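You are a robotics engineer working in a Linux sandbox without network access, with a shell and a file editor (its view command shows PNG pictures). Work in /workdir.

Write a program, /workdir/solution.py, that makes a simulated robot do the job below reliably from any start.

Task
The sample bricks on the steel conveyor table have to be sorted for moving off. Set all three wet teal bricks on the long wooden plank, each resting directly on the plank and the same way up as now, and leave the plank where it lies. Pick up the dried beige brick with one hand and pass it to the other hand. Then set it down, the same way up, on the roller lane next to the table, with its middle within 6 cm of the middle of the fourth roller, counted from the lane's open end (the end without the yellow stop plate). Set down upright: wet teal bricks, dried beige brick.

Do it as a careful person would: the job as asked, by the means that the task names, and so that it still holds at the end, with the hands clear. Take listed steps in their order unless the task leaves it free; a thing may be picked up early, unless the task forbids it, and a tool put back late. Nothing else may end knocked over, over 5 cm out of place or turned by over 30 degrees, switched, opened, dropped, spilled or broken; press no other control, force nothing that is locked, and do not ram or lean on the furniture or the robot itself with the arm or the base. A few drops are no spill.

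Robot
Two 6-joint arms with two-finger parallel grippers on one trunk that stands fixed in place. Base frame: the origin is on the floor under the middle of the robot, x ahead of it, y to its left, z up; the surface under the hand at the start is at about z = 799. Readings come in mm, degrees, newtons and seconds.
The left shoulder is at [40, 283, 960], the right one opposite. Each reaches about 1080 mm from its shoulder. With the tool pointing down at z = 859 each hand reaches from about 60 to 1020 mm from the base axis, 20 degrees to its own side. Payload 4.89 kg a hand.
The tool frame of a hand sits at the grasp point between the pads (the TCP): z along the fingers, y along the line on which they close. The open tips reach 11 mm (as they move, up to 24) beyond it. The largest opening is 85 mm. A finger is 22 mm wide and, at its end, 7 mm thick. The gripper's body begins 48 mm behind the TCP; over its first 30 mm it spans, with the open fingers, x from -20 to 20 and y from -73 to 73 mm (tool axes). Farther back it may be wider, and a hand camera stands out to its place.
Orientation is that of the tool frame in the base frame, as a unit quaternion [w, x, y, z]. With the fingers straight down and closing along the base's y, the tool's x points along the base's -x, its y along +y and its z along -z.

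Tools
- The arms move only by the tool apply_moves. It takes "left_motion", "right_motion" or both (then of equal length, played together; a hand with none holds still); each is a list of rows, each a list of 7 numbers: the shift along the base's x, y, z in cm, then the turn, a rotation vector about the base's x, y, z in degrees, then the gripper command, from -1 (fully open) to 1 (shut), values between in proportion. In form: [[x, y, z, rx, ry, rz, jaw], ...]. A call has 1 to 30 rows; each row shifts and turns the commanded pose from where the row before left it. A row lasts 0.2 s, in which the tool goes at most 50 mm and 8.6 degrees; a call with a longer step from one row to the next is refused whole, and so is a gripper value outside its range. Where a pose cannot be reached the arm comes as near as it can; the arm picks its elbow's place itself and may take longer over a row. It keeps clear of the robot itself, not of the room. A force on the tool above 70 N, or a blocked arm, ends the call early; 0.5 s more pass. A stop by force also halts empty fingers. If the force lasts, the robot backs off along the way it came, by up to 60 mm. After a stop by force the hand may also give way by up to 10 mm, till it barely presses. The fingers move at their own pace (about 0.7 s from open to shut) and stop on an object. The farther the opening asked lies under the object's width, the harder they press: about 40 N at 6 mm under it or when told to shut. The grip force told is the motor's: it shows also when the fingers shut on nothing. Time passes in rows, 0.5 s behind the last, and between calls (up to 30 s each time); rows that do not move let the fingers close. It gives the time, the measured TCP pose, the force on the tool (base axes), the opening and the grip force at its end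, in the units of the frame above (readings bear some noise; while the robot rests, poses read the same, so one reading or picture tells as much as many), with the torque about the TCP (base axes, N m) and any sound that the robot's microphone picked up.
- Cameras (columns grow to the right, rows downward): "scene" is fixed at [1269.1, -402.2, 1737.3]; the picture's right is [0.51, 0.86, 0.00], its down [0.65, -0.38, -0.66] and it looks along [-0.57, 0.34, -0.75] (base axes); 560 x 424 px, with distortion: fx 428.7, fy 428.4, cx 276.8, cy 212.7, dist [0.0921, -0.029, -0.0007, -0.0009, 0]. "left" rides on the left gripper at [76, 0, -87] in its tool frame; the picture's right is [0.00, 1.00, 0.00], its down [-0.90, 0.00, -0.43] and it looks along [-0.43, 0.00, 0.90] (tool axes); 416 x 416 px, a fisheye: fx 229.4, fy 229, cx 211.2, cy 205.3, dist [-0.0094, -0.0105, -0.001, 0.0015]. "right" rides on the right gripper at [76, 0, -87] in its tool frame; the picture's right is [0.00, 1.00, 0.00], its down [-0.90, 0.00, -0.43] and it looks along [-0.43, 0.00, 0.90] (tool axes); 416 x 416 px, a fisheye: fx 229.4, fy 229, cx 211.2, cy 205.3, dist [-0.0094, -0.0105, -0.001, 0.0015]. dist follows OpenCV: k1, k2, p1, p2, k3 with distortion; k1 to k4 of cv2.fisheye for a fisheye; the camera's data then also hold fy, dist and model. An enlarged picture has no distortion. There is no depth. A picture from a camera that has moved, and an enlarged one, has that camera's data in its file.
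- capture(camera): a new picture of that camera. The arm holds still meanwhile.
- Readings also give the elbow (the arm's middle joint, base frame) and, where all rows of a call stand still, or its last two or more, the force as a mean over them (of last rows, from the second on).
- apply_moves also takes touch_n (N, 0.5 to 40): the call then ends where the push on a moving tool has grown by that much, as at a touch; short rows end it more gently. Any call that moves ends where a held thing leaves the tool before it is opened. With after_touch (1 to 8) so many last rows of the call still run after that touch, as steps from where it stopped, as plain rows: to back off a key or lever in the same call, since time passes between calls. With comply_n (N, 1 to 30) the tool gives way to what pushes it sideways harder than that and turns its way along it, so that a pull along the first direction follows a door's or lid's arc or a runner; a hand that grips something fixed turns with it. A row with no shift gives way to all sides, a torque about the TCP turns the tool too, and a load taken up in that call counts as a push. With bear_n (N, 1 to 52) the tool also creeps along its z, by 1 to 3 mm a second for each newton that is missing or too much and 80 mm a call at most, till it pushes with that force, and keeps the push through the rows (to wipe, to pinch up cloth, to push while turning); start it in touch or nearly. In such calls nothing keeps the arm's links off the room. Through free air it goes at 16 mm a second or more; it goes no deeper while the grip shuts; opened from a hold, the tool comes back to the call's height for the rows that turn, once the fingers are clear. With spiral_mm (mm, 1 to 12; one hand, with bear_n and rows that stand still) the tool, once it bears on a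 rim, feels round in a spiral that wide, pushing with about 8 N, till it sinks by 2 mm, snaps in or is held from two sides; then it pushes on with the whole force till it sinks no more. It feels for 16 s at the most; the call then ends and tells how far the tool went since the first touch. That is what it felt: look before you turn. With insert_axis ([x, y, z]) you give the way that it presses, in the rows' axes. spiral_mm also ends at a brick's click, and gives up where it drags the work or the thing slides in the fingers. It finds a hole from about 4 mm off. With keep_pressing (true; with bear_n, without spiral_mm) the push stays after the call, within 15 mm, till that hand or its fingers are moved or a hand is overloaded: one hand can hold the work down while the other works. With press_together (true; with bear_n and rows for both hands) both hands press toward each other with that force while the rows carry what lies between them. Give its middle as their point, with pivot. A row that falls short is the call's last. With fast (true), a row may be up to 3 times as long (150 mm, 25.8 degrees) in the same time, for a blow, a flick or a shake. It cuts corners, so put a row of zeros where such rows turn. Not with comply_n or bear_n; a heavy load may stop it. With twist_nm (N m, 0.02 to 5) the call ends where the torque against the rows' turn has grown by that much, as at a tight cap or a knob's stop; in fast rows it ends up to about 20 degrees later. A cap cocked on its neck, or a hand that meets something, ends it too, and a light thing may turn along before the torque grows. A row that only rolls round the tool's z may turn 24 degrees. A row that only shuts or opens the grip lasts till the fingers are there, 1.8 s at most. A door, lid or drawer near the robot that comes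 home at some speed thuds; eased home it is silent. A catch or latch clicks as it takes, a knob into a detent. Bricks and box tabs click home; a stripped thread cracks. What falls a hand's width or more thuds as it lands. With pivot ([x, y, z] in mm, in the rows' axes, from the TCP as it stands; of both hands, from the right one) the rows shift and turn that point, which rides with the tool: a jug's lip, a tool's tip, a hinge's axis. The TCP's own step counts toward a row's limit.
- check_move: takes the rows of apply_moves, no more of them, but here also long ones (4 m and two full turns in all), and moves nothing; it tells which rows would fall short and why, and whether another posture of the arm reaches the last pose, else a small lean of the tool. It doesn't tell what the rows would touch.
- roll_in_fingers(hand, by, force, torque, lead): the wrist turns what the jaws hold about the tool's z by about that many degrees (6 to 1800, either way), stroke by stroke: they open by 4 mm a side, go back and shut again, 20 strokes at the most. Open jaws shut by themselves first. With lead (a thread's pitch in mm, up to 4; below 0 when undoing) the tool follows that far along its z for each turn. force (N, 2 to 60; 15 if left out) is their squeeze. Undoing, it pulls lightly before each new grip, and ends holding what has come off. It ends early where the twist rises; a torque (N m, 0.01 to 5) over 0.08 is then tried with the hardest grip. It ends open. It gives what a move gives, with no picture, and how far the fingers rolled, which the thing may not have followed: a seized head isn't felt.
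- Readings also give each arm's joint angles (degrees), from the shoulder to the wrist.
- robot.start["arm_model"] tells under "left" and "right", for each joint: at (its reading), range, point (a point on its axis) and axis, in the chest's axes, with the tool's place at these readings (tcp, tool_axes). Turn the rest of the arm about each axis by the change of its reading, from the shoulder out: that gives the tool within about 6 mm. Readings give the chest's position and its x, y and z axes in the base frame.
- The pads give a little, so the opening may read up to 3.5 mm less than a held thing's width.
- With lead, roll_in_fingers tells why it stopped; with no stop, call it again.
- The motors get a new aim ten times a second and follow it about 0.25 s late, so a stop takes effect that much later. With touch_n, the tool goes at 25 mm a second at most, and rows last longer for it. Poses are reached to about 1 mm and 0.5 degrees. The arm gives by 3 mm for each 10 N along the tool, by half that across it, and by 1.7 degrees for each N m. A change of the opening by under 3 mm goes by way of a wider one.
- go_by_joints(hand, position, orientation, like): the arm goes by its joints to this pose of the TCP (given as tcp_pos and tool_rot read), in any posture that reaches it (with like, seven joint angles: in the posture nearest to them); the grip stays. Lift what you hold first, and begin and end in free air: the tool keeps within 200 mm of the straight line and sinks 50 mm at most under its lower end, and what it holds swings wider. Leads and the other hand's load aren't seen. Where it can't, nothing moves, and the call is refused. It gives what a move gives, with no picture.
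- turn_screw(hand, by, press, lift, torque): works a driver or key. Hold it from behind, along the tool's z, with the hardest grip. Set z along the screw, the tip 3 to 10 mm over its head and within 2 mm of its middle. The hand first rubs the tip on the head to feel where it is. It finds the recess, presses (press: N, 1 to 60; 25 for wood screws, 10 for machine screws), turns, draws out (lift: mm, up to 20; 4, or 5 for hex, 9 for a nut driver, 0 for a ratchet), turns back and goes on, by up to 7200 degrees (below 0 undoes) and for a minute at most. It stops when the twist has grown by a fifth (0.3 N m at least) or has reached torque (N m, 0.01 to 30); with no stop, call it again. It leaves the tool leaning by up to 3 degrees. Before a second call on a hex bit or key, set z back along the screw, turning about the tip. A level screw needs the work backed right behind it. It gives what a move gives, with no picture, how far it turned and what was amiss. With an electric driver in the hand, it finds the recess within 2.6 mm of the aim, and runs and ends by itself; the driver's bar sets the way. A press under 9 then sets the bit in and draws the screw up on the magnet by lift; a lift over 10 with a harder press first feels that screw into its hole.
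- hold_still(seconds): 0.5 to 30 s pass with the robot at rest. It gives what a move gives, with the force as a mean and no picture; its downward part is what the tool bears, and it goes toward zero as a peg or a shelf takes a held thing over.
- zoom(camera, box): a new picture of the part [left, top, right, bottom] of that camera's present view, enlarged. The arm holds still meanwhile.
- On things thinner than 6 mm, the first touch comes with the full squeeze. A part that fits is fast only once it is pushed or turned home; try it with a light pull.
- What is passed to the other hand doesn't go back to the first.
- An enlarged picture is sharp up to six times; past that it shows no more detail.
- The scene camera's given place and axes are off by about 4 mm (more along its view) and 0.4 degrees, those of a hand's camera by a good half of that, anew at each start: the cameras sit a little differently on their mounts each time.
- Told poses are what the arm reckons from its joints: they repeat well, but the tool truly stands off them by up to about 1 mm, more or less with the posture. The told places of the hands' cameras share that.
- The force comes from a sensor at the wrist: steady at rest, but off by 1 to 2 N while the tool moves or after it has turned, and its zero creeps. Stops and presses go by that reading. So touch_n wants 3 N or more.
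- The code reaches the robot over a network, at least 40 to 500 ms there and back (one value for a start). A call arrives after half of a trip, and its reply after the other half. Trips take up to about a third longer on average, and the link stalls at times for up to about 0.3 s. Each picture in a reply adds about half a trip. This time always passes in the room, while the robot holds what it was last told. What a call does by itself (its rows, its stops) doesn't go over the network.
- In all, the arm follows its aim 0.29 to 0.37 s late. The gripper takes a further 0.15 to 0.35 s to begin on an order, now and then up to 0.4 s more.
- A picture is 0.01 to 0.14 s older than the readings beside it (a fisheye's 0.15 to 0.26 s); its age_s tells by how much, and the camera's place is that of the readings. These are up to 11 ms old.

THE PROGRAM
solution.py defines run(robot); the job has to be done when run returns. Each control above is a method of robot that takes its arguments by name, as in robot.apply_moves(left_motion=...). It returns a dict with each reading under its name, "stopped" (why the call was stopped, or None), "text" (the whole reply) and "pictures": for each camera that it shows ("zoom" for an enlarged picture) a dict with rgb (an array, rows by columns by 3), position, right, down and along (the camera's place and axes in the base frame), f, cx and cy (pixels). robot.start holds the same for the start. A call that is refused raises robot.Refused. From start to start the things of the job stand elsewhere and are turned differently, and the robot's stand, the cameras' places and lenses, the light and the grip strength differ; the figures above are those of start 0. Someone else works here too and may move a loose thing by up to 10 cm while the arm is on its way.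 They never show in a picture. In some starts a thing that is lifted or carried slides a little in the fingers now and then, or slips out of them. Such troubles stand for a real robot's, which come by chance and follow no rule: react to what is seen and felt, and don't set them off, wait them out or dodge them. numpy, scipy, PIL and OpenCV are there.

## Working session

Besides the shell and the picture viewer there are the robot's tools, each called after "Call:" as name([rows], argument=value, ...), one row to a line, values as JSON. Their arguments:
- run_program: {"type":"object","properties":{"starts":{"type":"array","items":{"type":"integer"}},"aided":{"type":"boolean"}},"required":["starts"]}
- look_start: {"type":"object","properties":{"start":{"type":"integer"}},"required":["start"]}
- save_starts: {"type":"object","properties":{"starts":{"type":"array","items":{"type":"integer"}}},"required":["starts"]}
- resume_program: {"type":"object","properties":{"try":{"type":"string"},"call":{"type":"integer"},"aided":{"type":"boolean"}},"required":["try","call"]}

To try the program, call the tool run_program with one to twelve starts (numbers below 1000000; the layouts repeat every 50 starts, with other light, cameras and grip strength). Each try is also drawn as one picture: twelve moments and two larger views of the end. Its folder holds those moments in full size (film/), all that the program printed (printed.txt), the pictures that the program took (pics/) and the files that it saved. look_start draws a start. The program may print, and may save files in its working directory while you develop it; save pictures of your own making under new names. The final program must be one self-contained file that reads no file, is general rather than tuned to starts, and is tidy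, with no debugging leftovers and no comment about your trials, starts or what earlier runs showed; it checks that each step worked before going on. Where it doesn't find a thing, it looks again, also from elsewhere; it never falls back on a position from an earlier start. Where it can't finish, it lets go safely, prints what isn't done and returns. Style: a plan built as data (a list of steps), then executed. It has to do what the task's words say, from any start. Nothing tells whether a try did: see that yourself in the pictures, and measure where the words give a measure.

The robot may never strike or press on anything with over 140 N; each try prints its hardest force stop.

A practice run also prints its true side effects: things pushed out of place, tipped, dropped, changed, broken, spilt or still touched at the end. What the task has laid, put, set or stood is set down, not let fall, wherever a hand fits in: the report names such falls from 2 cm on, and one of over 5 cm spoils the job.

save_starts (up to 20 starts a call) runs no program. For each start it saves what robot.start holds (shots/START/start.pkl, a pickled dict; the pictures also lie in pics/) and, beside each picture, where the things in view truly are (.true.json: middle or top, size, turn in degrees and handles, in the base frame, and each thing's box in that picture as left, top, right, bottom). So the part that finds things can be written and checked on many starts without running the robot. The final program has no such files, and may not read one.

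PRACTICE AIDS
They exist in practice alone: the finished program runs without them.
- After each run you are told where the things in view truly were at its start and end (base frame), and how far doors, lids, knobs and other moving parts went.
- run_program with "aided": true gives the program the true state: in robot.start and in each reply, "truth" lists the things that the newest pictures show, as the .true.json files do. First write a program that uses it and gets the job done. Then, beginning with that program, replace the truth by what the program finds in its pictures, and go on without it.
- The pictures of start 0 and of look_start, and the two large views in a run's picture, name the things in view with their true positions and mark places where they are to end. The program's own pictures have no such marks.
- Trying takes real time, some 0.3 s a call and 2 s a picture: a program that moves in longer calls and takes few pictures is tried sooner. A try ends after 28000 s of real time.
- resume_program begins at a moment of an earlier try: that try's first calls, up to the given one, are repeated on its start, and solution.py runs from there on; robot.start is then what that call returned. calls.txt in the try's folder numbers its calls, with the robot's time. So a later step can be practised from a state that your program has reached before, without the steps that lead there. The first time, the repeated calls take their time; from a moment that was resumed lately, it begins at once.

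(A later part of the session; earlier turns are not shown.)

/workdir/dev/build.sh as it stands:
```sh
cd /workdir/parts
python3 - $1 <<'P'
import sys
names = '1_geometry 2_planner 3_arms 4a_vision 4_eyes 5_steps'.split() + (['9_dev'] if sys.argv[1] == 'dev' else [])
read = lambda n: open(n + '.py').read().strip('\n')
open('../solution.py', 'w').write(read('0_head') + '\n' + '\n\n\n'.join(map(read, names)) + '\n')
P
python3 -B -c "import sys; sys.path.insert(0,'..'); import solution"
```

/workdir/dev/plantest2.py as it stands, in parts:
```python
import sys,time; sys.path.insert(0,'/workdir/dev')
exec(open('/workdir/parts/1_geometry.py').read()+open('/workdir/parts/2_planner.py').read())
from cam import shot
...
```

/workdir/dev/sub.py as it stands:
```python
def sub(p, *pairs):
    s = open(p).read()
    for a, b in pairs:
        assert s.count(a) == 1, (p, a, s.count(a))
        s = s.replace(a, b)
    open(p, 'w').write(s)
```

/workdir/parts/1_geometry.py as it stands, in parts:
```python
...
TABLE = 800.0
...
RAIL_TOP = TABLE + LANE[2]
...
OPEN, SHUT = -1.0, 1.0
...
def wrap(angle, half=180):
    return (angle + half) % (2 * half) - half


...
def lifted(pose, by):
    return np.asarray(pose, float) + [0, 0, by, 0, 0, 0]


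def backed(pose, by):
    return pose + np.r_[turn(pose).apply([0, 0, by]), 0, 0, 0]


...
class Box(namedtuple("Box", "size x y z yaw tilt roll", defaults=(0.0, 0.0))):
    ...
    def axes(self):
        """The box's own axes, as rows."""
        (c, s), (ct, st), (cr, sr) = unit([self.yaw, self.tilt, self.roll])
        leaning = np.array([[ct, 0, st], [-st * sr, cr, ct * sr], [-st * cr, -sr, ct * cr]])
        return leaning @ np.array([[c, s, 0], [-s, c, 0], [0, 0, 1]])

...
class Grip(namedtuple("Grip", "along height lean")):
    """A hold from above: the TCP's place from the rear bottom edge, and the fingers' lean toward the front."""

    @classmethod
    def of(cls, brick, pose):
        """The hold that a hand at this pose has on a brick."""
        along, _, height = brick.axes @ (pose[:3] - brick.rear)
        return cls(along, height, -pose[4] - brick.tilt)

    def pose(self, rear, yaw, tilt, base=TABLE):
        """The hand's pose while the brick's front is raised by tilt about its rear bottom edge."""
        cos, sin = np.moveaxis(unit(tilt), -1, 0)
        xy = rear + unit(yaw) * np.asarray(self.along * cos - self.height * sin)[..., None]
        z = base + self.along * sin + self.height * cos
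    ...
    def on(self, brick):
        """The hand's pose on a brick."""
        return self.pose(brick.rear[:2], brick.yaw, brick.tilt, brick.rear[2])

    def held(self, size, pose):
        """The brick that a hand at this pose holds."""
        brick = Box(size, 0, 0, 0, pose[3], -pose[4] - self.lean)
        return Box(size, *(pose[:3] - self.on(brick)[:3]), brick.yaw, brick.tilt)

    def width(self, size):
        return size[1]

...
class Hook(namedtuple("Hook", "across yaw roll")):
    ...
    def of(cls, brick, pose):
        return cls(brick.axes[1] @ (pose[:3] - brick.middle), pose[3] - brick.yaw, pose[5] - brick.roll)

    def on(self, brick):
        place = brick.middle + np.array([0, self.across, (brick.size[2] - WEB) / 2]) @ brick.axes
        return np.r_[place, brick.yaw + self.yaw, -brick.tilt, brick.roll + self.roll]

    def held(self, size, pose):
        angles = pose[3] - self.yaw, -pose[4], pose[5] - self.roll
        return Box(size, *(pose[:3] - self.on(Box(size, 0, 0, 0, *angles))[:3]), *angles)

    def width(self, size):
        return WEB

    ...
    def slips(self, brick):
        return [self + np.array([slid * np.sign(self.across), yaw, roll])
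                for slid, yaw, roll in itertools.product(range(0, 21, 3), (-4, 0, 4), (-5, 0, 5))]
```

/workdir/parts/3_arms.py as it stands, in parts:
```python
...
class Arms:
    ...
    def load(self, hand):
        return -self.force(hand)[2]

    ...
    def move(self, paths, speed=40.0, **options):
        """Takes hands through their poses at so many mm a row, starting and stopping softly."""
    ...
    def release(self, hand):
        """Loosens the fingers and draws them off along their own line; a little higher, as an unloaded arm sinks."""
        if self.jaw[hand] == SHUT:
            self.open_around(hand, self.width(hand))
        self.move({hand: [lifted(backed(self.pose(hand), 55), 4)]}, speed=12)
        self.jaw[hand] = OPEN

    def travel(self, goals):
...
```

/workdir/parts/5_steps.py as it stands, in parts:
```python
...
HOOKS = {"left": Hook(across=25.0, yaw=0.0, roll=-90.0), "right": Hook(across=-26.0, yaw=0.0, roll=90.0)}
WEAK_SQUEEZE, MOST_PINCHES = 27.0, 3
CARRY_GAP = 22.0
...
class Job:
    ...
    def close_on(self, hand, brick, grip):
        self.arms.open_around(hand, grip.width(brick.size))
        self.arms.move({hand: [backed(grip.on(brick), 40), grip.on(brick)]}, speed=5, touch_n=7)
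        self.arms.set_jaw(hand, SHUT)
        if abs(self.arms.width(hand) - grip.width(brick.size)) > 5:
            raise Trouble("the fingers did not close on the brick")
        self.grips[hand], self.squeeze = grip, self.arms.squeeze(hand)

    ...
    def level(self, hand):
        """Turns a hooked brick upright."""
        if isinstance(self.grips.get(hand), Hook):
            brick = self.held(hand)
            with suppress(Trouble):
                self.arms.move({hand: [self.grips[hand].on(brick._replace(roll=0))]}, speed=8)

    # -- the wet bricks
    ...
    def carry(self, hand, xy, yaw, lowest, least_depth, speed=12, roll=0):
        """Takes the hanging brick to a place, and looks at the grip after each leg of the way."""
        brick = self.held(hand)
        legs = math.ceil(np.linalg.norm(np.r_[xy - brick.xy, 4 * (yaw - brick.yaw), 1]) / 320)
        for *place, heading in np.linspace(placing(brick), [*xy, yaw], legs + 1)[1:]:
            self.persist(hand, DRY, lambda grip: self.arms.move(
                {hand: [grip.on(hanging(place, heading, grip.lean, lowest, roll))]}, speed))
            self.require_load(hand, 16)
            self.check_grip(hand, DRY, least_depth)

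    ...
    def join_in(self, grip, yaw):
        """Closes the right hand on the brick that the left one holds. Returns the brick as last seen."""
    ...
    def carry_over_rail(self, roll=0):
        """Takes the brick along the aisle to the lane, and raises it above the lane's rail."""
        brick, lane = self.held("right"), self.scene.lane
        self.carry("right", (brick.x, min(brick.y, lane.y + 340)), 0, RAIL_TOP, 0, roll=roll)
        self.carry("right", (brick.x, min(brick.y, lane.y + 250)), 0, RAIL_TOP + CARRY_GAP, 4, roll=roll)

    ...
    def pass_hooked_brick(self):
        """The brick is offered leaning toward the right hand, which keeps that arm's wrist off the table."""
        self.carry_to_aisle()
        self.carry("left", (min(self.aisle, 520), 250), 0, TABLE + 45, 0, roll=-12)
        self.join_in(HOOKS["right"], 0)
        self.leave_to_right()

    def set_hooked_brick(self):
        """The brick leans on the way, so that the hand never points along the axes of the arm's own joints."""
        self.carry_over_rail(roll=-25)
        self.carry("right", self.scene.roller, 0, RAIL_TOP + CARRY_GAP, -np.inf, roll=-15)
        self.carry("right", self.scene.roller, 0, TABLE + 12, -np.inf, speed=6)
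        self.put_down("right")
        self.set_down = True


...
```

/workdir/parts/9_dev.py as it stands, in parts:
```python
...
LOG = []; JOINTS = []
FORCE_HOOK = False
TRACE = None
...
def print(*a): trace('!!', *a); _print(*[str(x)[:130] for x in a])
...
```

View /workdir/runs/024_start1/film.png

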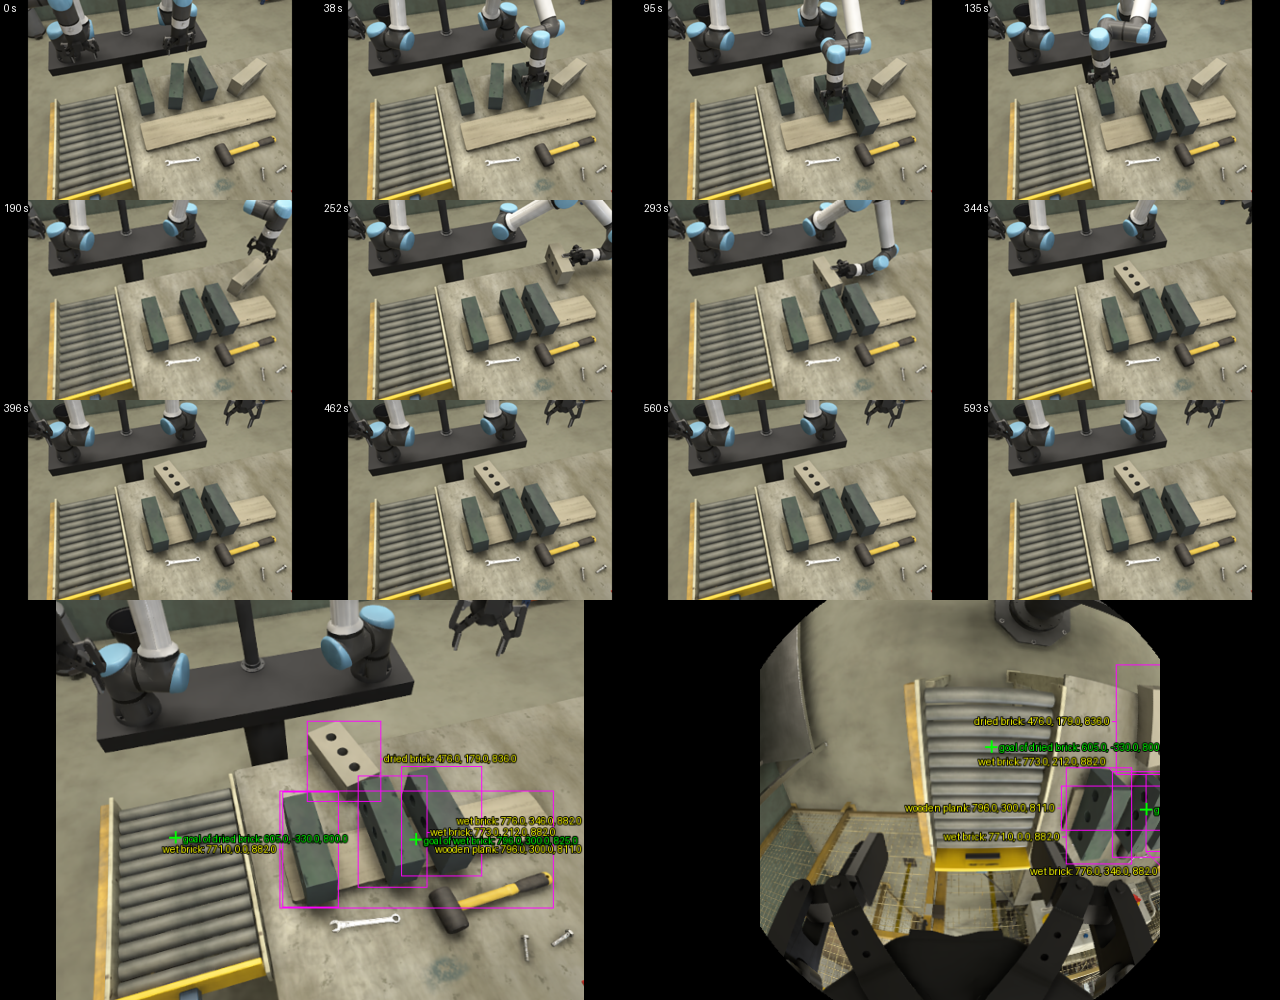

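```bash
cd /workdir; for s in 3 57 60 65; do echo == $s; grep -v relax runs/024_start$s/trace.txt | awk '/close_on l .* -90\] F/{f=1} f' | grep -v survey | sed 's/  */ /g' | cut -c1-150; done
```

```text
== 3
311 close_on l [563 682 892 -5 0 -90] F [ 2 -5 2] w 58.3 g 0 | [555 601 856] y175 t0 in [ 0 36 -81] 
314 close_on l [558 628 892 -5 0 -90] F [0 0 0] w 58.3 g 0 | [555 601 856] y175 t0 in [ 0 36 -27] 
318 close_on l [558 628 892 -5 0 -90] F [ 2 0 -4] w 41.9 g 21 | [555 601 856] y175 t0 in [ 0 36 -28] 
321 carry l [558 627 915 -5 0 -90] F [ 0 0 -31] w 41.9 g 21 | [556 601 879] y175 t1 in [ 1 36 -26] 
 grip left [ 26.9 0.1 -90.5] err [-0.7 -0.2 0.2] yaw -0.4 roll 0.4/1
324 carry l [558 627 915 -5 0 -90] F [ 0 0 -31] w 41.9 g 21 | [556 600 879] y175 t1 in [ 1 36 -27] 
 grip left [ 26.4 0.4 -90.8] err [-1. 1.4 -0.3] yaw -0.7 roll 0.4/1
330 carry l [ 540 459 936 -2 0 -103] F [ 0 0 -31] w 42.5 g 21 | [539 432 906] y178 t11 in [ 0 36 -20] 
 grip left [ 21.3 -0.6 -90.9] err [-0.1 -1.3 0. ] yaw 0.4 roll -12.2/11
336 carry l [ 520 279 939 -1 0 -103] F [ 0 0 -30] w 42.5 g 21 | [520 251 908] y179 t11 in [ 0 37 -20] 
 grip left [ 22.3 -0.7 -91.4] err [ 0.3 -1.2 0.7] yaw 0.7 roll -11.5/11
 grip left [ 20.3 0.2 -91.9] err [-0.3 1. -0.5] yaw -0.2 roll -11.0/11
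347 close_on r [519 178 960 0 0 79] F [-1 0 -1] w 58.0 g 0 | [520 251 908] y179 t11 in [ 0 -37 -81] 
351 close_on r [519 232 948 -1 0 79] F [0 0 0] w 58.0 g 0 | [520 251 908] y179 t11 in [ 0 -35 -26] 
354 close_on r [520 232 948 -1 0 79] F [2 1 2] w 41.9 g 21 | [520 251 908] y179 t11 in [ 0 -36 -26] 
361 leave_to l [ 521 278 936 -1 0 -103] F [ 0 -1 0] w 58.0 g 0 | [519 251 902] y179 t13 in [ -2 39 -19] 
364 leave_to l [ 520 332 917 -1 0 -103] F [ 0 -1 0] w 58.0 g 0 | [519 251 902] y179 t13 in [ 0 33 -76] 
366 leave_to l [ 523 405 936 -1 0 -103] F [0 0 0] w 58.0 g 0 | [519 251 902] y179 t13 in [ -1 68 -143] 
370 leave_to l [ 520 450 1251 0 0 0] F [-4 -2 -2] w 58.0 g 0 | [519 251 902] y179 t13 in [ -2 -197 -350] 
 grip right [-25.2 -1.2 88.9] err [ 0.7 0.5 -0. ] yaw 0.8 roll -10.9/13
377 carry r [520 -1 940 -1 0 64] F [ 0 0 -24] w 41.5 g 20 | [519 7 896] y179 t26 in [ -1 -36 -26] 
 grip right [-24.4 -0.5 89.4] err [ 0.8 -0.6 1. ] yaw 0.4 roll -25.1/26
382 carry r [519 -90 967 0 0 65] F [ 0 0 -31] w 41.5 g 21 | [518 -83 923] y-180 t26 in [ -1 -36 -25] 
 grip right [-23.6 -0.1 89.2] err [ 0.9 -0.8 1.4] yaw -0.1 roll -24.6/26
390 carry r [ 665 -345 957 0 0 74] F [ 0 0 -31] w 41.5 g 21 | [ 664 -330 916] y-179 t16 in [ -1 -35 -26] 
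 grip right [-24.9 -0.3 89.5] err [ 0.4 -0.6 0.1] yaw -0.5 roll -15.1/16
396 carry r [ 664 -356 904 0 0 90] F [ 0 0 -30] w 41.5 g 21 | [ 663 -331 868] y180 t1 in [ -1 -35 -26] 
 grip right [-25.1 -0.5 90. ] err [ 0.8 -0.6 -0.3] yaw -0.0 roll -0.2/1
405 release r [ 664 -358 892 0 0 90] F [ 0 0 -1] w 57.7 g 0 | [ 663 -331 856] y180 t0 in [ -1 -35 -26] 
407 release r [ 662 -410 890 0 0 90] F [-1 4 1] w 57.4 g 0 | [ 663 -331 856] y180 t0 in [ 0 -34 -79] 
== 57
369 close_on l [560 683 893 -1 0 -90] F [-3 0 -4] w 58.1 g 0 | [558 602 856] y179 t0 in [ -1 37 -81] 
373 close_on l [559 627 892 -1 0 -90] F [-1 0 0] w 58.1 g 0 | [558 602 856] y179 t0 in [ 0 36 -25] 
375 close_on l [559 627 891 -1 0 -90] F [-1 1 1] w 41.7 g 44 | [558 602 856] y179 t0 in [ 0 35 -25] 
379 carry l [558 626 915 -1 0 -90] F [ -1 -1 -30] w 41.7 g 44 | [557 597 880] y179 t1 in [ -1 35 -30] 
 grip left [ 29.4 -0.3 -89.7] err [ 0.3 0. -0.5] yaw 0.6 roll -0.1/1
382 carry l [559 627 914 -1 0 -90] F [ -1 0 -30] w 41.7 g 44 | [558 597 879] y179 t1 in [ -1 35 -30] 
 grip left [ 29.9 -0. -89.9] err [ 0.8 -0.1 -0.9] yaw 0.4 roll -0.3/1
388 carry l [ 539 461 937 0 0 -101] F [ 0 1 -30] w 41.7 g 44 | [538 425 908] y180 t11 in [ -1 35 -29] 
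 grip left [ 31.5 -0.2 -89.6] err [ 0.9 -1.4 0.3] yaw -0.1 roll -11.7/11
395 carry l [ 520 288 936 0 0 -102] F [ -1 -1 -30] w 41.7 g 44 | [519 252 907] y180 t11 in [ 0 36 -29] 
 grip left [ 31.3 0.2 -89.9] err [ 0.4 -2.1 0.3] yaw -0.2 roll -12.2/11
 grip left [ 30.8 0.1 -90.3] err [ 0.3 -1.4 -0.1] yaw -0.2 roll -11.8/11
406 close_on r [519 179 959 0 0 78] F [ 0 -1 1] w 58.5 g 0 | [519 252 907] y180 t11 in [ 0 -36 -82] 
410 close_on r [519 232 948 0 0 78] F [0 0 0] w 58.5 g 0 | [519 252 907] y180 t11 in [ 0 -36 -28] 
413 close_on r [519 232 948 0 0 78] F [-2 -1 1] w 41.7 g 43 | [520 252 907] y-180 t11 in [ 1 -36 -27] 
422 leave_to l [ 520 288 924 0 0 -102] F [-1 0 -1] w 57.7 g 0 | [520 252 901] y-180 t13 in [ 0 30 -30] 
424 leave_to l [ 520 343 910 0 0 -102] F [-1 0 -1] w 57.7 g 0 | [520 252 901] y-180 t14 in [ 1 28 -87] 
426 leave_to l [ 520 415 926 0 0 -102] F [-1 0 0] w 57.7 g 0 | [520 252 901] y-180 t14 in [ 0 59 -154] 
431 leave_to l [ 520 449 1251 0 0 0] F [ 4 -2 2] w 57.7 g 0 | [520 251 901] y180 t14 in [ 0 -197 -350] 
 grip right [-26.1 -0.2 90. ] err [-0.6 -1.4 1. ] yaw -0.3 roll -12.9/14
438 carry r [519 -52 940 0 0 65] F [ 0 0 -25] w 41.7 g 44 | [519 -43 896] y-180 t25 in [ 0 -36 -27] 
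 grip right [-25.1 0.5 89.4] err [-0.3 -1.2 0.8] yaw -0.6 roll -24.1/25
443 carry r [ 520 -143 967 0 0 65] F [ 0 0 -31] w 41.7 g 43 | [ 520 -134 923] y-179 t26 in [ 0 -36 -27] 
 grip right [-24.5 0.2 89.4] err [-0.5 -1.8 1.9] yaw -0.8 roll -24.8/26
451 carry r [ 659 -396 958 0 0 75] F [ 0 0 -31] w 41.7 g 44 | [ 660 -380 916] y-179 t16 in [ 0 -36 -27] 
 grip right [-23.9 -0.5 91.1] err [-0.6 -3.6 0.9] yaw -0.5 roll -16.5/16
457 carry r [ 660 -408 903 0 0 91] F [ 0 0 -30] w 41.7 g 44 | [ 660 -380 868] y-180 t1 in [ 0 -36 -27] 
 grip right [-23.6 -0.4 91.4] err [-0.4 -4.7 -0.7] yaw 0.1 roll 0.1/1
468 release r [ 659 -408 892 0 0 92] F [0 0 0] w 57.7 g 0 | [ 660 -379 856] y-180 t0 in [ 1 -37 -28] 
470 release r [ 660 -462 889 0 0 92] F [0 3 1] w 57.3 g 0 | [ 660 -379 856] y-180 t0 in [ 0 -36 -82] 
== 60
286 close_on l [530 806 892 11 0 -90] F [ 3 -1 4] w 58.3 g 0 | [545 727 856] y-168 t0 in [ -1 36 -80] 
289 close_on l [542 753 892 11 0 -90] F [0 0 0] w 58.3 g 0 | [545 727 856] y-168 t0 in [ -2 37 -26] 
291 close_on l [541 753 892 12 0 -90] F [-2 -2 -1] w 41.5 g 38 | [545 727 856] y-168 t0 in [ -2 36 -26] 
295 carry l [542 752 914 12 0 -90] F [ 0 0 -30] w 41.5 g 38 | [545 726 879] y-169 t0 in [ -2 35 -27] 
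 grip left [ 25.6 0.4 -90.2] err [ 1.4 1.4 -0.6] yaw 0.2 roll 0.7/0
298 carry l [464 752 915 11 0 -90] F [ 0 0 -30] w 41.5 g 38 | [468 726 880] y-169 t1 in [ -2 35 -26] 
 grip left [ 25.6 0.2 -90.1] err [ 1.4 1. -0.5] yaw -0.0 roll -0.3/1
304 carry l [ 467 520 937 6 0 -102] F [ 0 0 -29] w 41.5 g 38 | [468 487 908] y-174 t12 in [ -2 35 -26] 
 grip left [ 25.1 0.9 -90.2] err [ 1.4 2. -0.8] yaw -1.1 roll -11.8/12
311 carry l [ 468 282 937 1 0 -103] F [ 0 0 -29] w 41.5 g 38 | [467 249 908] y-179 t13 in [ -2 36 -26] 
 grip left [ 28.4 0.1 -88.3] err [ 2.1 -3. 1.5] yaw -0.1 roll -14.2/13
 grip left [ 28.1 -0.1 -88.8] err [ 2.2 -2.3 1. ] yaw 0.1 roll -13.7/13
320 close_on r [471 176 964 1 0 76] F [ 0 -3 0] w 58.0 g 0 | [467 249 908] y-179 t13 in [ -3 -36 -84] 
323 close_on r [470 230 950 1 0 77] F [0 0 0] w 58.0 g 0 | [467 249 908] y-179 t13 in [ -2 -36 -29] 
326 close_on r [469 230 950 1 0 77] F [1 2 0] w 41.5 g 38 | [467 249 909] y-179 t12 in [ -2 -35 -28] 
332 leave_to l [ 468 282 934 1 0 -105] F [0 0 2] w 57.6 g 0 | [466 249 904] y180 t15 in [ -2 38 -24] 
336 leave_to l [ 468 336 915 1 0 -102] F [0 0 1] w 57.6 g 0 | [466 249 904] y180 t15 in [ -4 29 -82] 
337 leave_to l [ 465 408 930 1 0 -105] F [0 0 2] w 57.6 g 0 | [466 249 904] y180 t15 in [ -1 67 -146] 
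341 leave_to l [ 519 449 1249 0 0 0] F [-4 2 -4] w 57.6 g 0 | [466 248 904] y180 t15 in [ -54 -200 -346] 
 grip right [-27.7 1.2 87.7] err [2.9 0.7 0.5] yaw -0.1 roll -12.2/15
347 carry r [469 -2 939 1 0 63] F [ 0 1 -24] w 41.5 g 37 | [467 7 895] y180 t27 in [ -2 -35 -28] 
 grip right [-26.2 0.6 89.7] err [ 2.4 -1.5 1.3] yaw 0.5 roll -26.5/27
350 carry r [468 -93 967 1 0 65] F [ 0 1 -30] w 41.5 g 37 | [466 -83 923] y180 t26 in [ -2 -35 -28] 
 grip right [-26. 0.8 88.2] err [ 2. -0.5 0.5] yaw 0.1 roll -23.7/26
358 carry r [ 565 -347 957 1 0 74] F [ 0 0 -30] w 41.5 g 38 | [ 563 -327 915] y179 t17 in [ -2 -35 -31] 
 grip right [-28.8 1.2 90.1] err [ 2.5 -2.3 -0. ] yaw 0.4 roll -16.6/17
363 carry r [ 564 -361 905 1 0 90] F [ 0 0 -30] w 41.5 g 38 | [ 561 -330 869] y180 t0 in [ -2 -36 -31] 
 grip right [-29.4 0.8 89.9] err [ 2.8 -1.2 0.5] yaw 0.2 roll 0.5/0
371 release r [ 564 -362 891 1 0 90] F [0 0 0] w 57.6 g 0 | [ 562 -330 856] y180 t0 in [ -1 -36 -32] 
373 release r [ 564 -412 891 1 0 91] F [ 2 12 2] w 56.4 g 0 | [ 562 -330 856] y180 t0 in [ 0 -37 -81] 
== 65
261 close_on l [558 638 892 0 0 -90] F [-3 0 5] w 58.1 g 0 | [557 557 856] y180 t0 in [ -1 36 -81] 
264 close_on l [558 583 892 -1 0 -90] F [0 0 0] w 58.1 g 0 | [557 557 856] y180 t0 in [ -1 36 -26] 
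267 close_on l [558 583 892 -1 0 -90] F [0 0 0] w 42.1 g 43 | [557 557 856] y180 t0 in [ -1 36 -26] 
269 carry l [559 583 914 0 0 -90] F [ -1 0 -30] w 41.7 g 43 | [558 557 878] y180 t0 in [ -1 36 -26] 
 grip left [ 28.5 -0.4 -89.3] err [ 2.1 -2.2 0.5] yaw 0.0 roll -0.7/0
272 carry l [557 582 915 0 0 -89] F [ 0 0 -31] w 41.7 g 43 | [556 556 879] y180 t1 in [ -1 35 -26] 
 grip left [ 26.4 -0.5 -90. ] err [ 0.5 0.7 -0.4] yaw 0.1 roll 0.6/1
280 carry l [ 521 282 938 0 0 -102] F [ 0 -1 -29] w 41.7 g 43 | [520 249 909] y-180 t12 in [ -1 36 -26] 
 grip left [ 29.8 -0. -89.1] err [ 1.3 -3.9 1.2] yaw 0.1 roll -12.7/12
 grip left [ 27.1 -0.4 -88.9] err [ 1.4 -2. 0.7] yaw 0.4 roll -13.0/12
288 close_on r [522 173 964 0 0 77] F [-1 2 3] w 58.5 g 0 | [520 250 909] y-180 t12 in [ -2 -37 -87] 
292 close_on r [522 231 950 0 0 77] F [0 0 0] w 58.5 g 0 | [520 250 909] y-180 t12 in [ -2 -36 -28] 
294 close_on r [522 231 950 0 0 77] F [2 0 1] w 41.7 g 43 | [519 250 909] y-180 t12 in [ -3 -35 -28] 
302 leave_to l [ 521 284 933 0 0 -105] F [ 0 -1 1] w 57.7 g 0 | [519 253 903] y179 t15 in [ -2 37 -22] 
305 leave_to l [ 521 336 914 -1 0 -102] F [0 0 1] w 57.7 g 0 | [519 253 903] y179 t15 in [ -1 29 -79] 
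306 leave_to l [ 521 410 930 0 0 -105] F [ 0 -1 1] w 57.7 g 0 | [519 253 903] y179 t15 in [ -3 65 -145] 
310 leave_to l [ 520 451 1251 0 0 0] F [-2 -3 -4] w 57.7 g 0 | [519 252 903] y179 t15 in [ 2 -199 -348] 
 grip right [-27.4 0.5 87.8] err [ 2.8 -0.5 0.6] yaw 0.6 roll -12.0/15
316 carry r [522 2 940 1 0 63] F [ 0 0 -24] w 41.7 g 42 | [519 18 892] y180 t28 in [ -3 -35 -36] 
 grip right [-30.8 0.4 88.6] err [ 3.1 -3.8 2. ] yaw 0.1 roll -25.6/28
320 carry r [521 -92 971 0 0 64] F [ 1 0 -30] w 41.7 g 43 | [518 -75 923] y179 t27 in [ -3 -35 -36] 
 grip right [-26.6 -0.4 89.6] err [ 2.8 -8.4 3.9] yaw 1.8 roll -25.6/27
328 carry r [ 663 -344 958 0 0 75] F [ 0 0 -30] w 41.7 g 42 | [ 660 -315 913] y178 t16 in [ -3 -36 -40] 
 grip right [-35.3 0.7 88.6] err [ 3. -3.3 1.8] yaw 1.1 roll -13.8/16
332 carry r [ 664 -363 904 0 0 89] F [ 0 0 -29] w 41.7 g 43 | [ 662 -325 867] y179 t2 in [ -2 -36 -39] 
 grip right [-37.1 0.8 88.9] err [ 2.8 -1.4 1.4] yaw 0.5 roll -0.0/2
341 release r [ 665 -366 892 1 0 91] F [0 0 1] w 57.7 g 0 | [ 663 -327 856] y179 t0 in [ -1 -36 -39] 
343 release r [ 665 -411 889 0 0 90] F [ 2 23 8] w 56.2 g 0 | [ 663 -327 856] y179 t0 in [ -1 -33 -84] 
```

```bash
cd /workdir; for s in 50 60; do echo == $s; grep -v relax runs/024_start$s/trace.txt | grep -B5 'left the tool' | sed 's/  */ /g' | cut -c1-150; done
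```

```text
== 50
!! While trying to set the third wet brick on the plank: the brick has slid to the finger tips and needs a new grip
191 survey [852.1 143.1 882. ] y-0 e1 | [564.8 -40.4 860. ] y21 e0 | [859.5 311.6 882. ] y-0 e1 | [528.7 606.5 856.5] y77 e2 | [891.5 249.5 811. ] y-0
 plan ['c887 y-40 21>-300 n6 o82 l28']
212 close_on l [623 -18 895 21 0 0] F [ 1 -2 1] w 76.0 g 21 | [565 -40 860] y-159 t0 in [-62 1 -35] 
216 load_wet l [595 -27 941 21 -14 0] F [ -3 0 -28] w 76.0 g 20 | [546 -46 886] y-159 t12 in [-64 0 -41] 
219 load_wet l [670 -31 953 10 -15 -1] F [-1 0 0] w 41.6 g 2 | [603 -40 860] y-166 t0 in [-89 4 -73] STOP stopped in row 13 (left hand): the held thin
!! While trying to set the third wet brick on the plank: stopped in row 13 (left hand): the held thing left the tool; the commanded pose is now the me
--
224 release l [ 657 -32 1008 11 -14 0] F [0 0 0] w 16.0 g 0 | [603 -40 860] y-166 t0 in [ -90 3 -130] 
236 survey [602.2 -40.4 860. ] y14 e1 | [852.2 143.1 882. ] y-0 e1 | [859.6 311.7 882. ] y-0 e1 | [528.3 606.3 856.5] y77 e1 | [891.5 249.5 811. ] y-0
 plan ['c791 y-40 14>-300 n4 o82 l28']
258 close_on l [661 -26 896 14 0 0] F [-2 -3 2] w 76.0 g 21 | [603 -40 860] y-166 t0 in [-60 0 -36] 
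262 load_wet l [634 -30 941 14 -14 0] F [ -2 0 -28] w 76.0 g 20 | [585 -42 886] y-166 t12 in [-62 0 -42] 
264 load_wet l [710 -12 954 14 -15 0] F [-1 0 0] w 54.0 g 2 | [628 -32 860] y-166 t0 in [-106 1 -69] STOP stopped in row 9 (left hand): the held thing
!! While trying to set the third wet brick on the plank: stopped in row 9 (left hand): the held thing left the tool; the commanded pose is now the mea
--
270 release l [ 696 -16 1010 14 -15 0] F [-1 0 0] w 16.0 g 0 | [628 -32 860] y-166 t0 in [-106 1 -127] 
282 survey [859.7 311.7 882. ] y-0 e1 | [627.8 -32.6 860. ] y14 e1 | [852.3 143.1 882. ] y-0 e1 | [528.5 606.6 856.5] y77 e2 | [891.5 249.7 811. ] y-0
 plan ['c662 y-33 14>-283 n4 o72 l26']
304 close_on l [698 -14 895 14 0 0] F [ 2 -2 0] w 76.0 g 20 | [628 -32 860] y-166 t0 in [-72 0 -36] 
307 load_wet l [669 -20 942 14 -13 1] F [ -3 -2 -26] w 76.0 g 21 | [609 -35 888] y-166 t13 in [-72 0 -38] 
310 load_wet l [774 2 957 14 -15 0] F [-1 0 1] w 52.4 g 2 | [677 -18 860] y-166 t0 in [-121 4 -68] STOP stopped in row 11 (left hand): the held thing 
!! While trying to set the third wet brick on the plank: stopped in row 11 (left hand): the held thing left the tool; the commanded pose is now the me
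== 60
11 survey [522.3 4.4 860. ] y5 e1 | [535.3 445.2 860. ] y-38 e0 | [538.8 182.4 860. ] y-14 e1 | [545.7 727.4 856.5] y12 e1 | [784.5 313.7 811. ] y1 e1
 plan ['c421 y445 -38>215 n3 o66 l0', 'c349 y182 -14>-95 n3 o66 l0', 'c469 y4 5>-299 n5 o66 l12']
33 close_on l [603 392 895 -38 0 0] F [1 0 1] w 76.0 g 37 | [535 445 860] y142 t0 in [-87 0 -35] 
37 load_wet l [581 410 948 -38 -14 0] F [ 0 -1 0] w 0.0 g 26 | [530 449 860] y142 t0 in [-83 -1 -70] STOP stopped in row 14 (left hand): the held thin
!! While trying to set the first wet brick on the plank: stopped in row 14 (left hand): the held thing left the tool; the commanded pose is now the me
--
92 load_wet l [846 532 921 0 0 0] F [ -7 1 -17] w 76.0 g 37 | [759 532 883] y-180 t1 in [-87 0 -38] 
112 survey [761.3 531.7 882. ] y0 e1 | [521.8 4.2 860. ] y5 e1 | [538.7 182.1 860. ] y-14 e1 | [546.1 727.3 856.5] y12 e1 | [784.9 313.1 811. ] y1 e1 
 plan ['c349 y182 -14>-97 n3 o66 l0', 'c470 y4 5>-300 n5 o66 l12']
133 close_on l [623 161 895 -14 0 0] F [ 2 -4 0] w 76.0 g 38 | [539 182 860] y-14 t0 in [-86 -1 -35] 
136 load_wet l [594 170 940 -14 -14 0] F [ 0 3 -26] w 76.0 g 38 | [520 188 887] y-14 t13 in [-87 0 -34] 
140 load_wet l [600 214 952 0 -14 0] F [ 1 0 -1] w 0.0 g 30 | [536 211 860] y-1 t0 in [-85 -2 -73] STOP stopped in row 8 (left hand): the held thing l
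!! While trying to set the second wet brick on the plank: stopped in row 8 (left hand): the held thing left the tool; the commanded pose is now the me
```

```bash
cd /workdir; cat > dev/links.py <<'P'
import pickle, sys, numpy as np
from scipy.spatial.transform import Rotation as R
np.set_printoptions(precision=0, suppress=True, linewidth=200)
st = pickle.load(open('/workdir/shots/0/start.pkl','rb'))
def fk(hand, q):
    m = st['arm_model'][hand]
    T = np.eye(4); out = []
    for at, pt, ax, a in zip(m['at'], m['point'], m['axis'], q):
        p = T[:3,:3] @ pt + T[:3,3]; ax = T[:3,:3] @ ax; out.append((p + [0,0,960], ax))
        Q = R.from_rotvec(ax * np.radians(a - at)).as_matrix(); M = np.eye(4); M[:3,:3] = Q; M[:3,3] = p - Q @ p; T = M @ T
    return out, T[:3,:3] @ m['tcp'] + T[:3,3] + [0,0,960]
if __name__ == '__main__':
    L = pickle.load(open(sys.argv[1] + '/log.pkl','rb')); last = None
    for t, h, q, pose in L['joints']:
        if abs(pose[5]) > 30 and (last is None or np.abs(pose - last).max() > 15):
            last = pose
            o, tcp = fk(h, q)
            print(f'{t:.0f}', h[0], pose, np.array(q), *[p for p, a in o[-4:]])
P
python3 dev/links.py runs/024_start50; echo; python3 dev/links.py runs/024_start60; ls runs/024_start50/film
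```

```text
447 l [485. 752. 892.  13.   0. -90.] [-68.  54.   0.  71.  34.  55. -90.] [ 192.  736. 1212.] [ 311. 1036.  990.] [429. 989. 990.] [452. 891. 891.]
450 l [504. 680. 891.  13.   0. -90.] [-64.  48.   0.  82.  40.  51. -90.] [ 204.  702. 1244.] [334. 971. 990.] [448. 916. 990.] [471. 818. 891.]
456 l [516. 626. 893.  14.   0. -90.] [-61.  44.   0.  90.  44.  47. -90.] [ 210.  675. 1265.] [346. 922. 993.] [457. 861. 993.] [482. 764. 893.]
462 l [516. 627. 914.  14.  -0. -90.] [-61.  42.   0.  89.  42.  47. -90.] [ 205.  666. 1275.] [ 348.  923. 1015.] [ 459.  861. 1015.] [483. 764. 915.]
471 l [ 517.  456.  938.    7.   -0. -103.] [ -48.   40.    0.  101.   32.   42. -105.] [ 251.  619. 1284.] [416. 801. 978.] [510. 715. 978.] [499. 594. 907.]
477 l [ 521.  281.  937.    1.    0. -107.] [ -28.   42.    0.  105.   23.   31. -119.] [ 311.  547. 1278.] [503. 651. 953.] [563. 539. 953.] [518. 417. 897.]
482 r [515. 101. 955.  -2.   0.  84.] [ 17.  49.   0. 107. 229.  20.  74.] [ 363. -318. 1241.] [ 517. -270.  884.] [ 480. -149.  884.] [510. -41. 969.]
484 r [517. 117. 954.  -2.   0.  84.] [ 19.  50.   0. 105. 228.  21.  76.] [ 364. -308. 1235.] [ 525. -252.  882.] [ 484. -132.  882.] [512. -24. 968.]
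487 r [516.  63. 963.  -2.   0.  84.] [ 13.  46.   0. 112. 226.  16.  70.] [ 355. -344. 1256.] [ 501. -310.  894.] [ 473. -186.  894.] [511. -79. 977.]
490 l [ 521.  278.  940.    1.    0. -101.] [ -28.   36.    0.  107.   31.   29. -110.] [ 285.  534. 1302.] [489. 645. 986.] [549. 533. 986.] [518. 417. 913.]
494 l [ 521.  278.  921.    1.    0. -101.] [ -29.   38.    0.  108.   33.   29. -110.] [ 296.  541. 1293.] [488. 645. 968.] [549. 534. 968.] [517. 417. 894.]
498 l [ 520.  278.  902.    1.    0. -101.] [ -29.   41.    0.  108.   35.   29. -110.] [ 307.  547. 1282.] [488. 645. 949.] [549. 534. 949.] [517. 417. 876.]
524 l [ 536.  282.  890.    2.   -0. -101.] [ -28.   44.    0.  104.   34.   28. -112.] [ 323.  554. 1266.] [504. 651. 932.] [564. 539. 932.] [531. 422. 861.]
541 l [ 553.  284.  890.    4.   -0. -101.] [ -28.   45.    0.  102.   31.   27. -114.] [ 330.  554. 1260.] [519. 654. 931.] [578. 542. 931.] [545. 423. 861.]

281 l [515. 878. 892.  12.  -0. -90.] [-69.  75.   0.  27.  12.  57. -90.] [ 211.  801. 1073.] [ 346. 1160.  991.] [ 464. 1115.  991.] [ 485. 1018.  891.]
283 l [530. 806. 892.  12.  -0. -90.] [-66.  64.   0.  50.  24.  55. -90.] [ 220.  766. 1149.] [ 365. 1094.  992.] [ 481. 1043.  992.] [501. 945. 892.]
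289 l [542. 753. 892.  11.  -0. -90.] [-64.  58.   0.  61.  29.  52. -90.] [ 228.  741. 1183.] [ 380. 1047.  992.] [494. 990. 992.] [514. 892. 892.]
295 l [542. 752. 914.  12.   0. -90.] [-64.  56.   0.  61.  28.  52. -90.] [ 223.  732. 1198.] [ 379. 1044. 1018.] [ 493.  987. 1018.] [513. 890. 917.]
298 l [464. 752. 915.  11.  -0. -90.] [-69.  51.   0.  72.  32.  58. -90.] [ 183.  727. 1228.] [ 298. 1034. 1014.] [ 417.  990. 1014.] [436. 891. 915.]
304 l [ 467.  520.  937.    6.   -0. -102.] [ -56.   40.    0.  102.   36.   52. -100.] [ 215.  642. 1288.] [351. 847. 983.] [457. 777. 983.] [452. 658. 908.]
311 l [ 468.  282.  937.    1.   -0. -103.] [ -32.   33.    0.  116.   37.   34. -109.] [ 261.  540. 1315.] [428. 646. 977.] [497. 539. 977.] [465. 421. 906.]
315 r [470. 104. 982.   1.   0.  76.] [ 20.  34.   0. 118. 204.  24.  54.] [ 284. -333. 1311.] [ 457. -271.  964.] [ 414. -152.  964.] [ 471.  -34. 1018.]
317 r [470. 176. 964.   1.  -0.  76.] [ 27.  42.   0. 108. 210.  30.  63.] [ 311. -284. 1275.] [ 487. -195.  936.] [429. -81. 936.] [472.  38. 999.]
323 r [470. 230. 950.   1.   0.  77.] [ 32.  48.   0. 100. 212.  34.  69.] [ 324. -248. 1245.] [ 503. -136.  916.] [436. -28. 916.] [471.  92. 983.]
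328 l [ 468.  282.  933.    1.    0. -104.] [ -32.   35.    0.  116.   36.   34. -111.] [ 270.  545. 1308.] [432. 647. 966.] [500. 540. 966.] [465. 420. 899.]
336 l [ 468.  336.  915.    1.    0. -102.] [ -39.   36.    0.  115.   41.   39. -105.] [ 261.  573. 1302.] [409. 692. 958.] [488. 593. 958.] [464. 475. 886.]
337 l [ 465.  408.  930.    1.   -0. -105.] [ -46.   39.    0.  109.   37.   47. -105.] [ 251.  605. 1292.] [397. 755. 960.] [487. 666. 960.] [463. 544. 893.]
347 r [469.  -2. 939.   1.  -0.  63.] [  9.  20.   0. 130. 166.  28.  18.] [ 202. -390. 1359.] [ 398. -358. 1021.] [ 377. -233. 1021.] [ 471. -128. 1003.]
350 r [468. -93. 967.   1.   0.  65.] [ -4.   6.   0. 132. 129.  26. -11.] [ 107. -416. 1382.] [ 365. -432. 1088.] [ 373. -305. 1088.] [ 470. -221. 1028.]
358 r [ 565. -347.  957.    1.   -0.   74.] [-32.  22.   0. 106.  67.  36. -66.] [ 196. -497. 1355.] [ 459. -661. 1114.] [ 526. -553. 1114.] [ 566. -483.  998.]
363 r [ 564. -361.  905.    1.   -0.   90.] [-34.  38.   0. 100.  47.  35. -91.] [ 280. -561. 1295.] [ 497. -708. 1004.] [ 568. -603. 1004.] [ 566. -503.  905.]
373 r [ 564. -412.  891.    1.    0.   91.] [-38.  42.   0.  96.  46.  40. -92.] [ 287. -592. 1275.] [ 493. -756.  984.] [ 572. -656.  984.] [ 567. -554.  887.]
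00_0s.png
01_60s.png
02_146s.png
03_248s.png
04_341s.png
05_400s.png
06_477s.png
07_605s.png
08_675s.png
09_727s.png
10_795s.png
11_830s.png
```

```bash
cd /workdir; for r in runs/*; do [ -f $r/trace.txt ] && echo "$(echo $r | sed 's/.*start//') g$(grep -m1 -o ' g [0-9][0-9]' $r/trace.txt | tr -d ' g') $(basename $r | cut -c1-3) dry-troubles $(grep -c '^!!.*dried' $r/trace.txt)"; done | sort -k2,2 -k1,1n | awk '{printf "%s | ", $0} NR%3==0{print ""}'
```

```text
50 g 012 dry-troubles 0 | 51 g 012 dry-troubles 0 | 52 g 021 dry-troubles 0 | 
54 g 012 dry-troubles 0 | 57 g 012 dry-troubles 0 | 58 g 012 dry-troubles 0 | 
59 g 012 dry-troubles 0 | 60 g 012 dry-troubles 0 | 61 g 012 dry-troubles 0 | 
63 g 012 dry-troubles 0 | 65 g 012 dry-troubles 0 | 66 g 012 dry-troubles 0 | 
67 g 012 dry-troubles 0 | 50 g16 017 dry-troubles 0 | 1 g19 024 dry-troubles 10 | 
1 g20 014 dry-troubles 0 | 50 g20 016 dry-troubles 0 | 50 g20 022 dry-troubles 0 | 
50 g20 024 dry-troubles 10 | 3 g21 014 dry-troubles 0 | 3 g21 024 dry-troubles 0 | 
50 g21 015 dry-troubles 18 | 50 g21 018 dry-troubles 0 | 52 g22 020 dry-troubles 0 | 
52 g22 023 dry-troubles 0 | 9 g23 013 dry-troubles 2 | 63 g28 015 dry-troubles 0 | 
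64 g29 015 dry-troubles 0 | 14 g32 013 dry-troubles 0 | 54 g33 015 dry-troubles 0 | 
67 g35 015 dry-troubles 0 | 61 g36 014 dry-troubles 0 | 60 g37 024 dry-troubles 0 | 
60 g38 014 dry-troubles 0 | 65 g42 015 dry-troubles 0 | 66 g42 015 dry-troubles 2 | 
58 g43 014 dry-troubles 0 | 59 g43 015 dry-troubles 0 | 62 g43 015 dry-troubles 0 | 
65 g43 024 dry-troubles 0 | 57 g44 014 dry-troubles 1 | 57 g44 015 dry-troubles 0 | 
57 g44 024 dry-troubles 0 | 
```

```bash
cd /workdir; cat dev/sub.py; ls dev; python3 - <<'P'
import sys; sys.path.insert(0,'dev')
from sub import sub
sub('parts/1_geometry.py',
('''    """A hold from above: the TCP's place from the rear bottom edge, and the fingers' lean toward the front."""

''','''    """A hold from above: the TCP's place from the rear bottom edge, and the fingers' lean toward the front."""

    slack = 0.0

'''),
('''        return cls(brick.axes[1] @ (pose[:3] - brick.middle), pose[3] - brick.yaw, pose[5] - brick.roll)
''','''        return cls(brick.axes[1] @ (pose[:3] - brick.middle), pose[3] - brick.yaw, pose[5] - brick.roll)

    @property
    def slack(self):
        """How far the brick hangs out of square with the fingers."""
        return wrap(self.roll, 45)
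'''),
('(-4, 0, 4), (-5, 0, 5))]', '(-4, 0, 4), range(-8, 9, 4))]'))
sub('parts/3_arms.py',
('''        self.move({hand: [lifted(backed(self.pose(hand), 55), 4)]}, speed=12)
        self.jaw[hand] = OPEN
''','''        pose = self.pose(hand)
        for goal in (lifted(backed(pose, 42), 4), lifted(backed(pose, 52), 20)):
            for _ in range(3):
                with suppress(Trouble):
                    self.move({hand: [goal]}, speed=12)
                    break
        self.jaw[hand] = OPEN
'''))
sub('parts/5_steps.py',
('grip.width(brick.size)) > 5:', 'grip.width(brick.size)) > 7:'),
('''        """Turns a hooked brick upright."""
        if isinstance(self.grips.get(hand), Hook):
            brick = self.held(hand)
            with suppress(Trouble):
                self.arms.move({hand: [self.grips[hand].on(brick._replace(roll=0))]}, speed=8)
''','''        """Turns a hand that holds a brick from the side level, and with it the brick upright."""
        grip = self.grips.get(hand)
        if isinstance(grip, Hook):
            with suppress(Trouble):
                self.arms.move({hand: [grip.on(self.held(hand)._replace(roll=-grip.slack))]}, speed=8)
'''),
('grip.lean, lowest, roll))]}, speed))', 'grip.lean, lowest, roll - grip.slack))]}, speed))'),
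('''TABLE + 45, 0, roll=-12)
        self.join_in(HOOKS["right"], 0)
''','''TABLE + 45, 0, roll=OFFER_ROLL)
        self.join_in(HOOKS["right"]._replace(roll=90 + OFFER_ROLL - self.held("left").roll), 0)
'''),
('''        self.carry_over_rail(roll=-25)
        self.carry("right", self.scene.roller, 0, RAIL_TOP + CARRY_GAP, -np.inf, roll=-15)
        self.carry("right", self.scene.roller, 0, TABLE + 12, -np.inf, speed=6)
''','''        goal = self.scene.roller + [0, HOOK_ROOM]
        self.carry_over_rail(roll=-25)
        self.carry("right", goal, 0, RAIL_TOP + CARRY_GAP, -np.inf, roll=-15)
        self.carry("right", goal, 0, TABLE + 12, -np.inf, speed=6)
'''),
('''WEAK_SQUEEZE, MOST_PINCHES''', '''OFFER_ROLL = -12.0
HOOK_ROOM = 10.0  # a hooked brick is set this far off the lane's middle, for the hand to draw off inside the rail
WEAK_SQUEEZE, MOST_PINCHES'''))
P
sh dev/build.sh dev; grep -n "turn_dri\|take_hold\|capture" runs/024_start1/calls.txt | head -3; sed -n '1,3p' runs/024_start1/calls.txt | cut -c1-200; awk '$0 ~ /21[0-3]\.[0-9] s|21[0-3] s/' runs/024_start1/calls.txt | cut -c1-120 | head
```

```text
def sub(p, *pairs):
    s = open(p).read()
    for a, b in pairs:
        assert s.count(a) == 1, (p, a, s.count(a))
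        s = s.replace(a, b)
    open(p, 'w').write(s)
aided.py
bad_drop.pkl
bad_move.pkl
base.py
build.sh
cam.py
ctest.py
data.py
etest.py
exp1.py
exp2.py
exp3.py
exp4.py
exp5.py
final_v1.py
g2.py
g3.py
g4.py
gather.py
grid.py
gtest.py
hole.py
lane0.py
lane1.py
links.py
m0.png
m1.png
m2.png
m3.png
m4.png
o1.txt
p3.py
p4.py
parts_v1
parts_v2
plantest.py
plantest2.py
plantest3.py
sheet.py
sub.py
summ.py
sumry.sh
t.py
v.png
vtest.py
vtest2.py
2:2 3.6 s capture
3:3 3.7 s capture
5:5 7.4 s capture
1 3.5 s apply_moves
2 3.6 s capture
3 3.7 s capture
111 211.4 s apply_moves
```

```bash
cd /workdir; sed -i 's/^FORCE_HOOK = False/FORCE_HOOK = True/' solution.py; sed -n '108,122p' runs/024_start1/calls.txt | tr '\n' ';'; echo; awk '$2>412 && $2<432' runs/024_start50/calls.txt | tr '\n' ';'; cat dev/plantest3.py
```

```text
108 197.8 s apply_moves;109 200.0 s apply_moves;110 205.7 s apply_moves;111 211.4 s apply_moves;112 214.1 s apply_moves;113 216.3 s apply_moves;114 220.6 s apply_moves;115 220.7 s capture;116 220.8 s capture;117 224.3 s apply_moves;118 224.4 s capture;119 228.0 s apply_moves;120 228.1 s capture;121 228.2 s capture;122 228.3 s capture;
206 412.8 s apply_moves;207 418.5 s apply_moves;208 421.0 s apply_moves;209 423.3 s apply_moves;210 427.8 s apply_moves;211 427.9 s capture;212 428.4 s capture;import sys; sys.path.insert(0,'dev')
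from plantest2 import *
rng=np.random.default_rng(0); bad=0; n=0; costs=[]
for rep in range(3):
  for s in range(30):
    wet,dry,plank,r4=layout(s); C=np.vstack([corners(t) for t in wet+[dry]]); xmin=r4[0]-200
    lane=Thing(np.array([540,360,30.]),r4[0]+70,r4[1],0,TABLE)
    for k in range(200):
        i=rng.integers(3); d=unit(rng.uniform(0,360))*rng.uniform(40,100); w=wet[i]._replace(x=wet[i].x+d[0],y=wet[i].y+d[1],yaw=wet[i].yaw+rng.uniform(-15,15))
        if all(gap(w.footprint,o.footprint)>(22 if o.size[2]>50 else 8) for o in wet[:i]+wet[i+1:]+[dry,plank,lane]) and corners(w)[:,0].min()>xmin: wet[i]=w; break
    P=plan(wet,dry,plank,r4); n+=1; costs.append(max(p.cost for p in P) if P else 0)
    if len(P)<3: bad+=1; print(s,len(P),[(w.xy,round(w.yaw)) for w in wet],plank.xy,r4)
print(bad,n,np.percentile(costs,[50,75,90,100]))
```

Call:
resume_program(try="024_start1", call=113, aided=true)

```text
start 1: the program ran to its end; ended at 341 s after 73 calls; force stops 0; side effects: none; picture: runs/025_start1/film.png
truly, at the start (base frame, mm): wet brick middle [535.0, 350.0, 860.0], turned 0.0 degrees; wooden plank middle [795.0, 300.0, 811.0], turned 0.0 degrees; wet brick middle [535.0, -10.0, 860.0], turned 0.0 degrees; wet brick middle [549.0, 188.0, 860.0], turned -20.0 degrees; dried brick middle [598.0, 611.0, 856.0], turned 117.0 degrees; roller lane top [570.0, -330.0, 800.0], turned -90.0 degrees; second lane roller middle [519.0, -330.0, 780.0], turned to 0.0 degrees (shut 0.0, open 360.0); first lane roller middle [475.0, -330.0, 780.0], turned to 0.0 degrees (shut 0.0, open 360.0); third lane roller middle [563.0, -330.0, 780.0], turned to 0.0 degrees (shut 0.0, open 360.0); fourth lane roller middle [607.0, -330.0, 780.0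], turned to 0.0 degrees (shut 0.0, open 360.0); fifth lane roller middle [651.0, -330.0, 780.0], turned to 0.0 degrees (shut 0.0, open 360.0); sixth lane roller middle [695.0, -330.0, 780.0], turned to 0.0 degrees (shut 0.0, open 360.0); seventh lane roller middle [739.0, -330.0, 780.0], turned to 0.0 degrees (shut 0.0, open 360.0)
truly, at the end (base frame, mm): wet brick middle [774.0, 348.0, 882.0], turned 0.0 degrees; wooden plank middle [795.0, 300.0, 811.0], turned 0.0 degrees; wet brick middle [770.0, 0.0, 882.0], turned 0.0 degrees; wet brick middle [772.0, 213.0, 882.0], turned 0.0 degrees; dried brick middle [614.0, -322.0, 856.0], turned -180.0 degrees; first lane roller middle [475.0, -330.0, 780.0], turned to -0.0 degrees (shut 0.0, open 360.0)
truly, parts that move: second lane roller turns from 0 (shut) to 360 (open) degrees: 0 at the start, 0 to 0 on the way, -0 at the end; first lane roller turns from 0 (shut) to 360 (open) degrees: 0 at the start, 0 to 0 on the way, -0 at the end; third lane roller turns from 0 (shut) to 360 (open) degrees: 0 at the start, 0 to 0 on the way, -0 at the end; fourth lane roller turns from 0 (shut) to 360 (open) degrees: 0 at the start, 0 to 0 on the way, -0 at the end; fifth lane roller turns from 0 (shut) to 360 (open) degrees: 0 at the start, 0 to 0 on the way, -0 at the end; sixth lane roller turns from 0 (shut) to 360 (open) degrees: 0 at the start, 0 to 0 on the way, -0 at the end; seventh lane roller turns from 0 (shut) to 360 (open) degrees: 0 at the start, 0 to 0 on the way, -0 at the end; start button slides from 0 (shut) to 5 (open) mm: -0 at the start, -0 to -0 on the way, -0 at the end
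```

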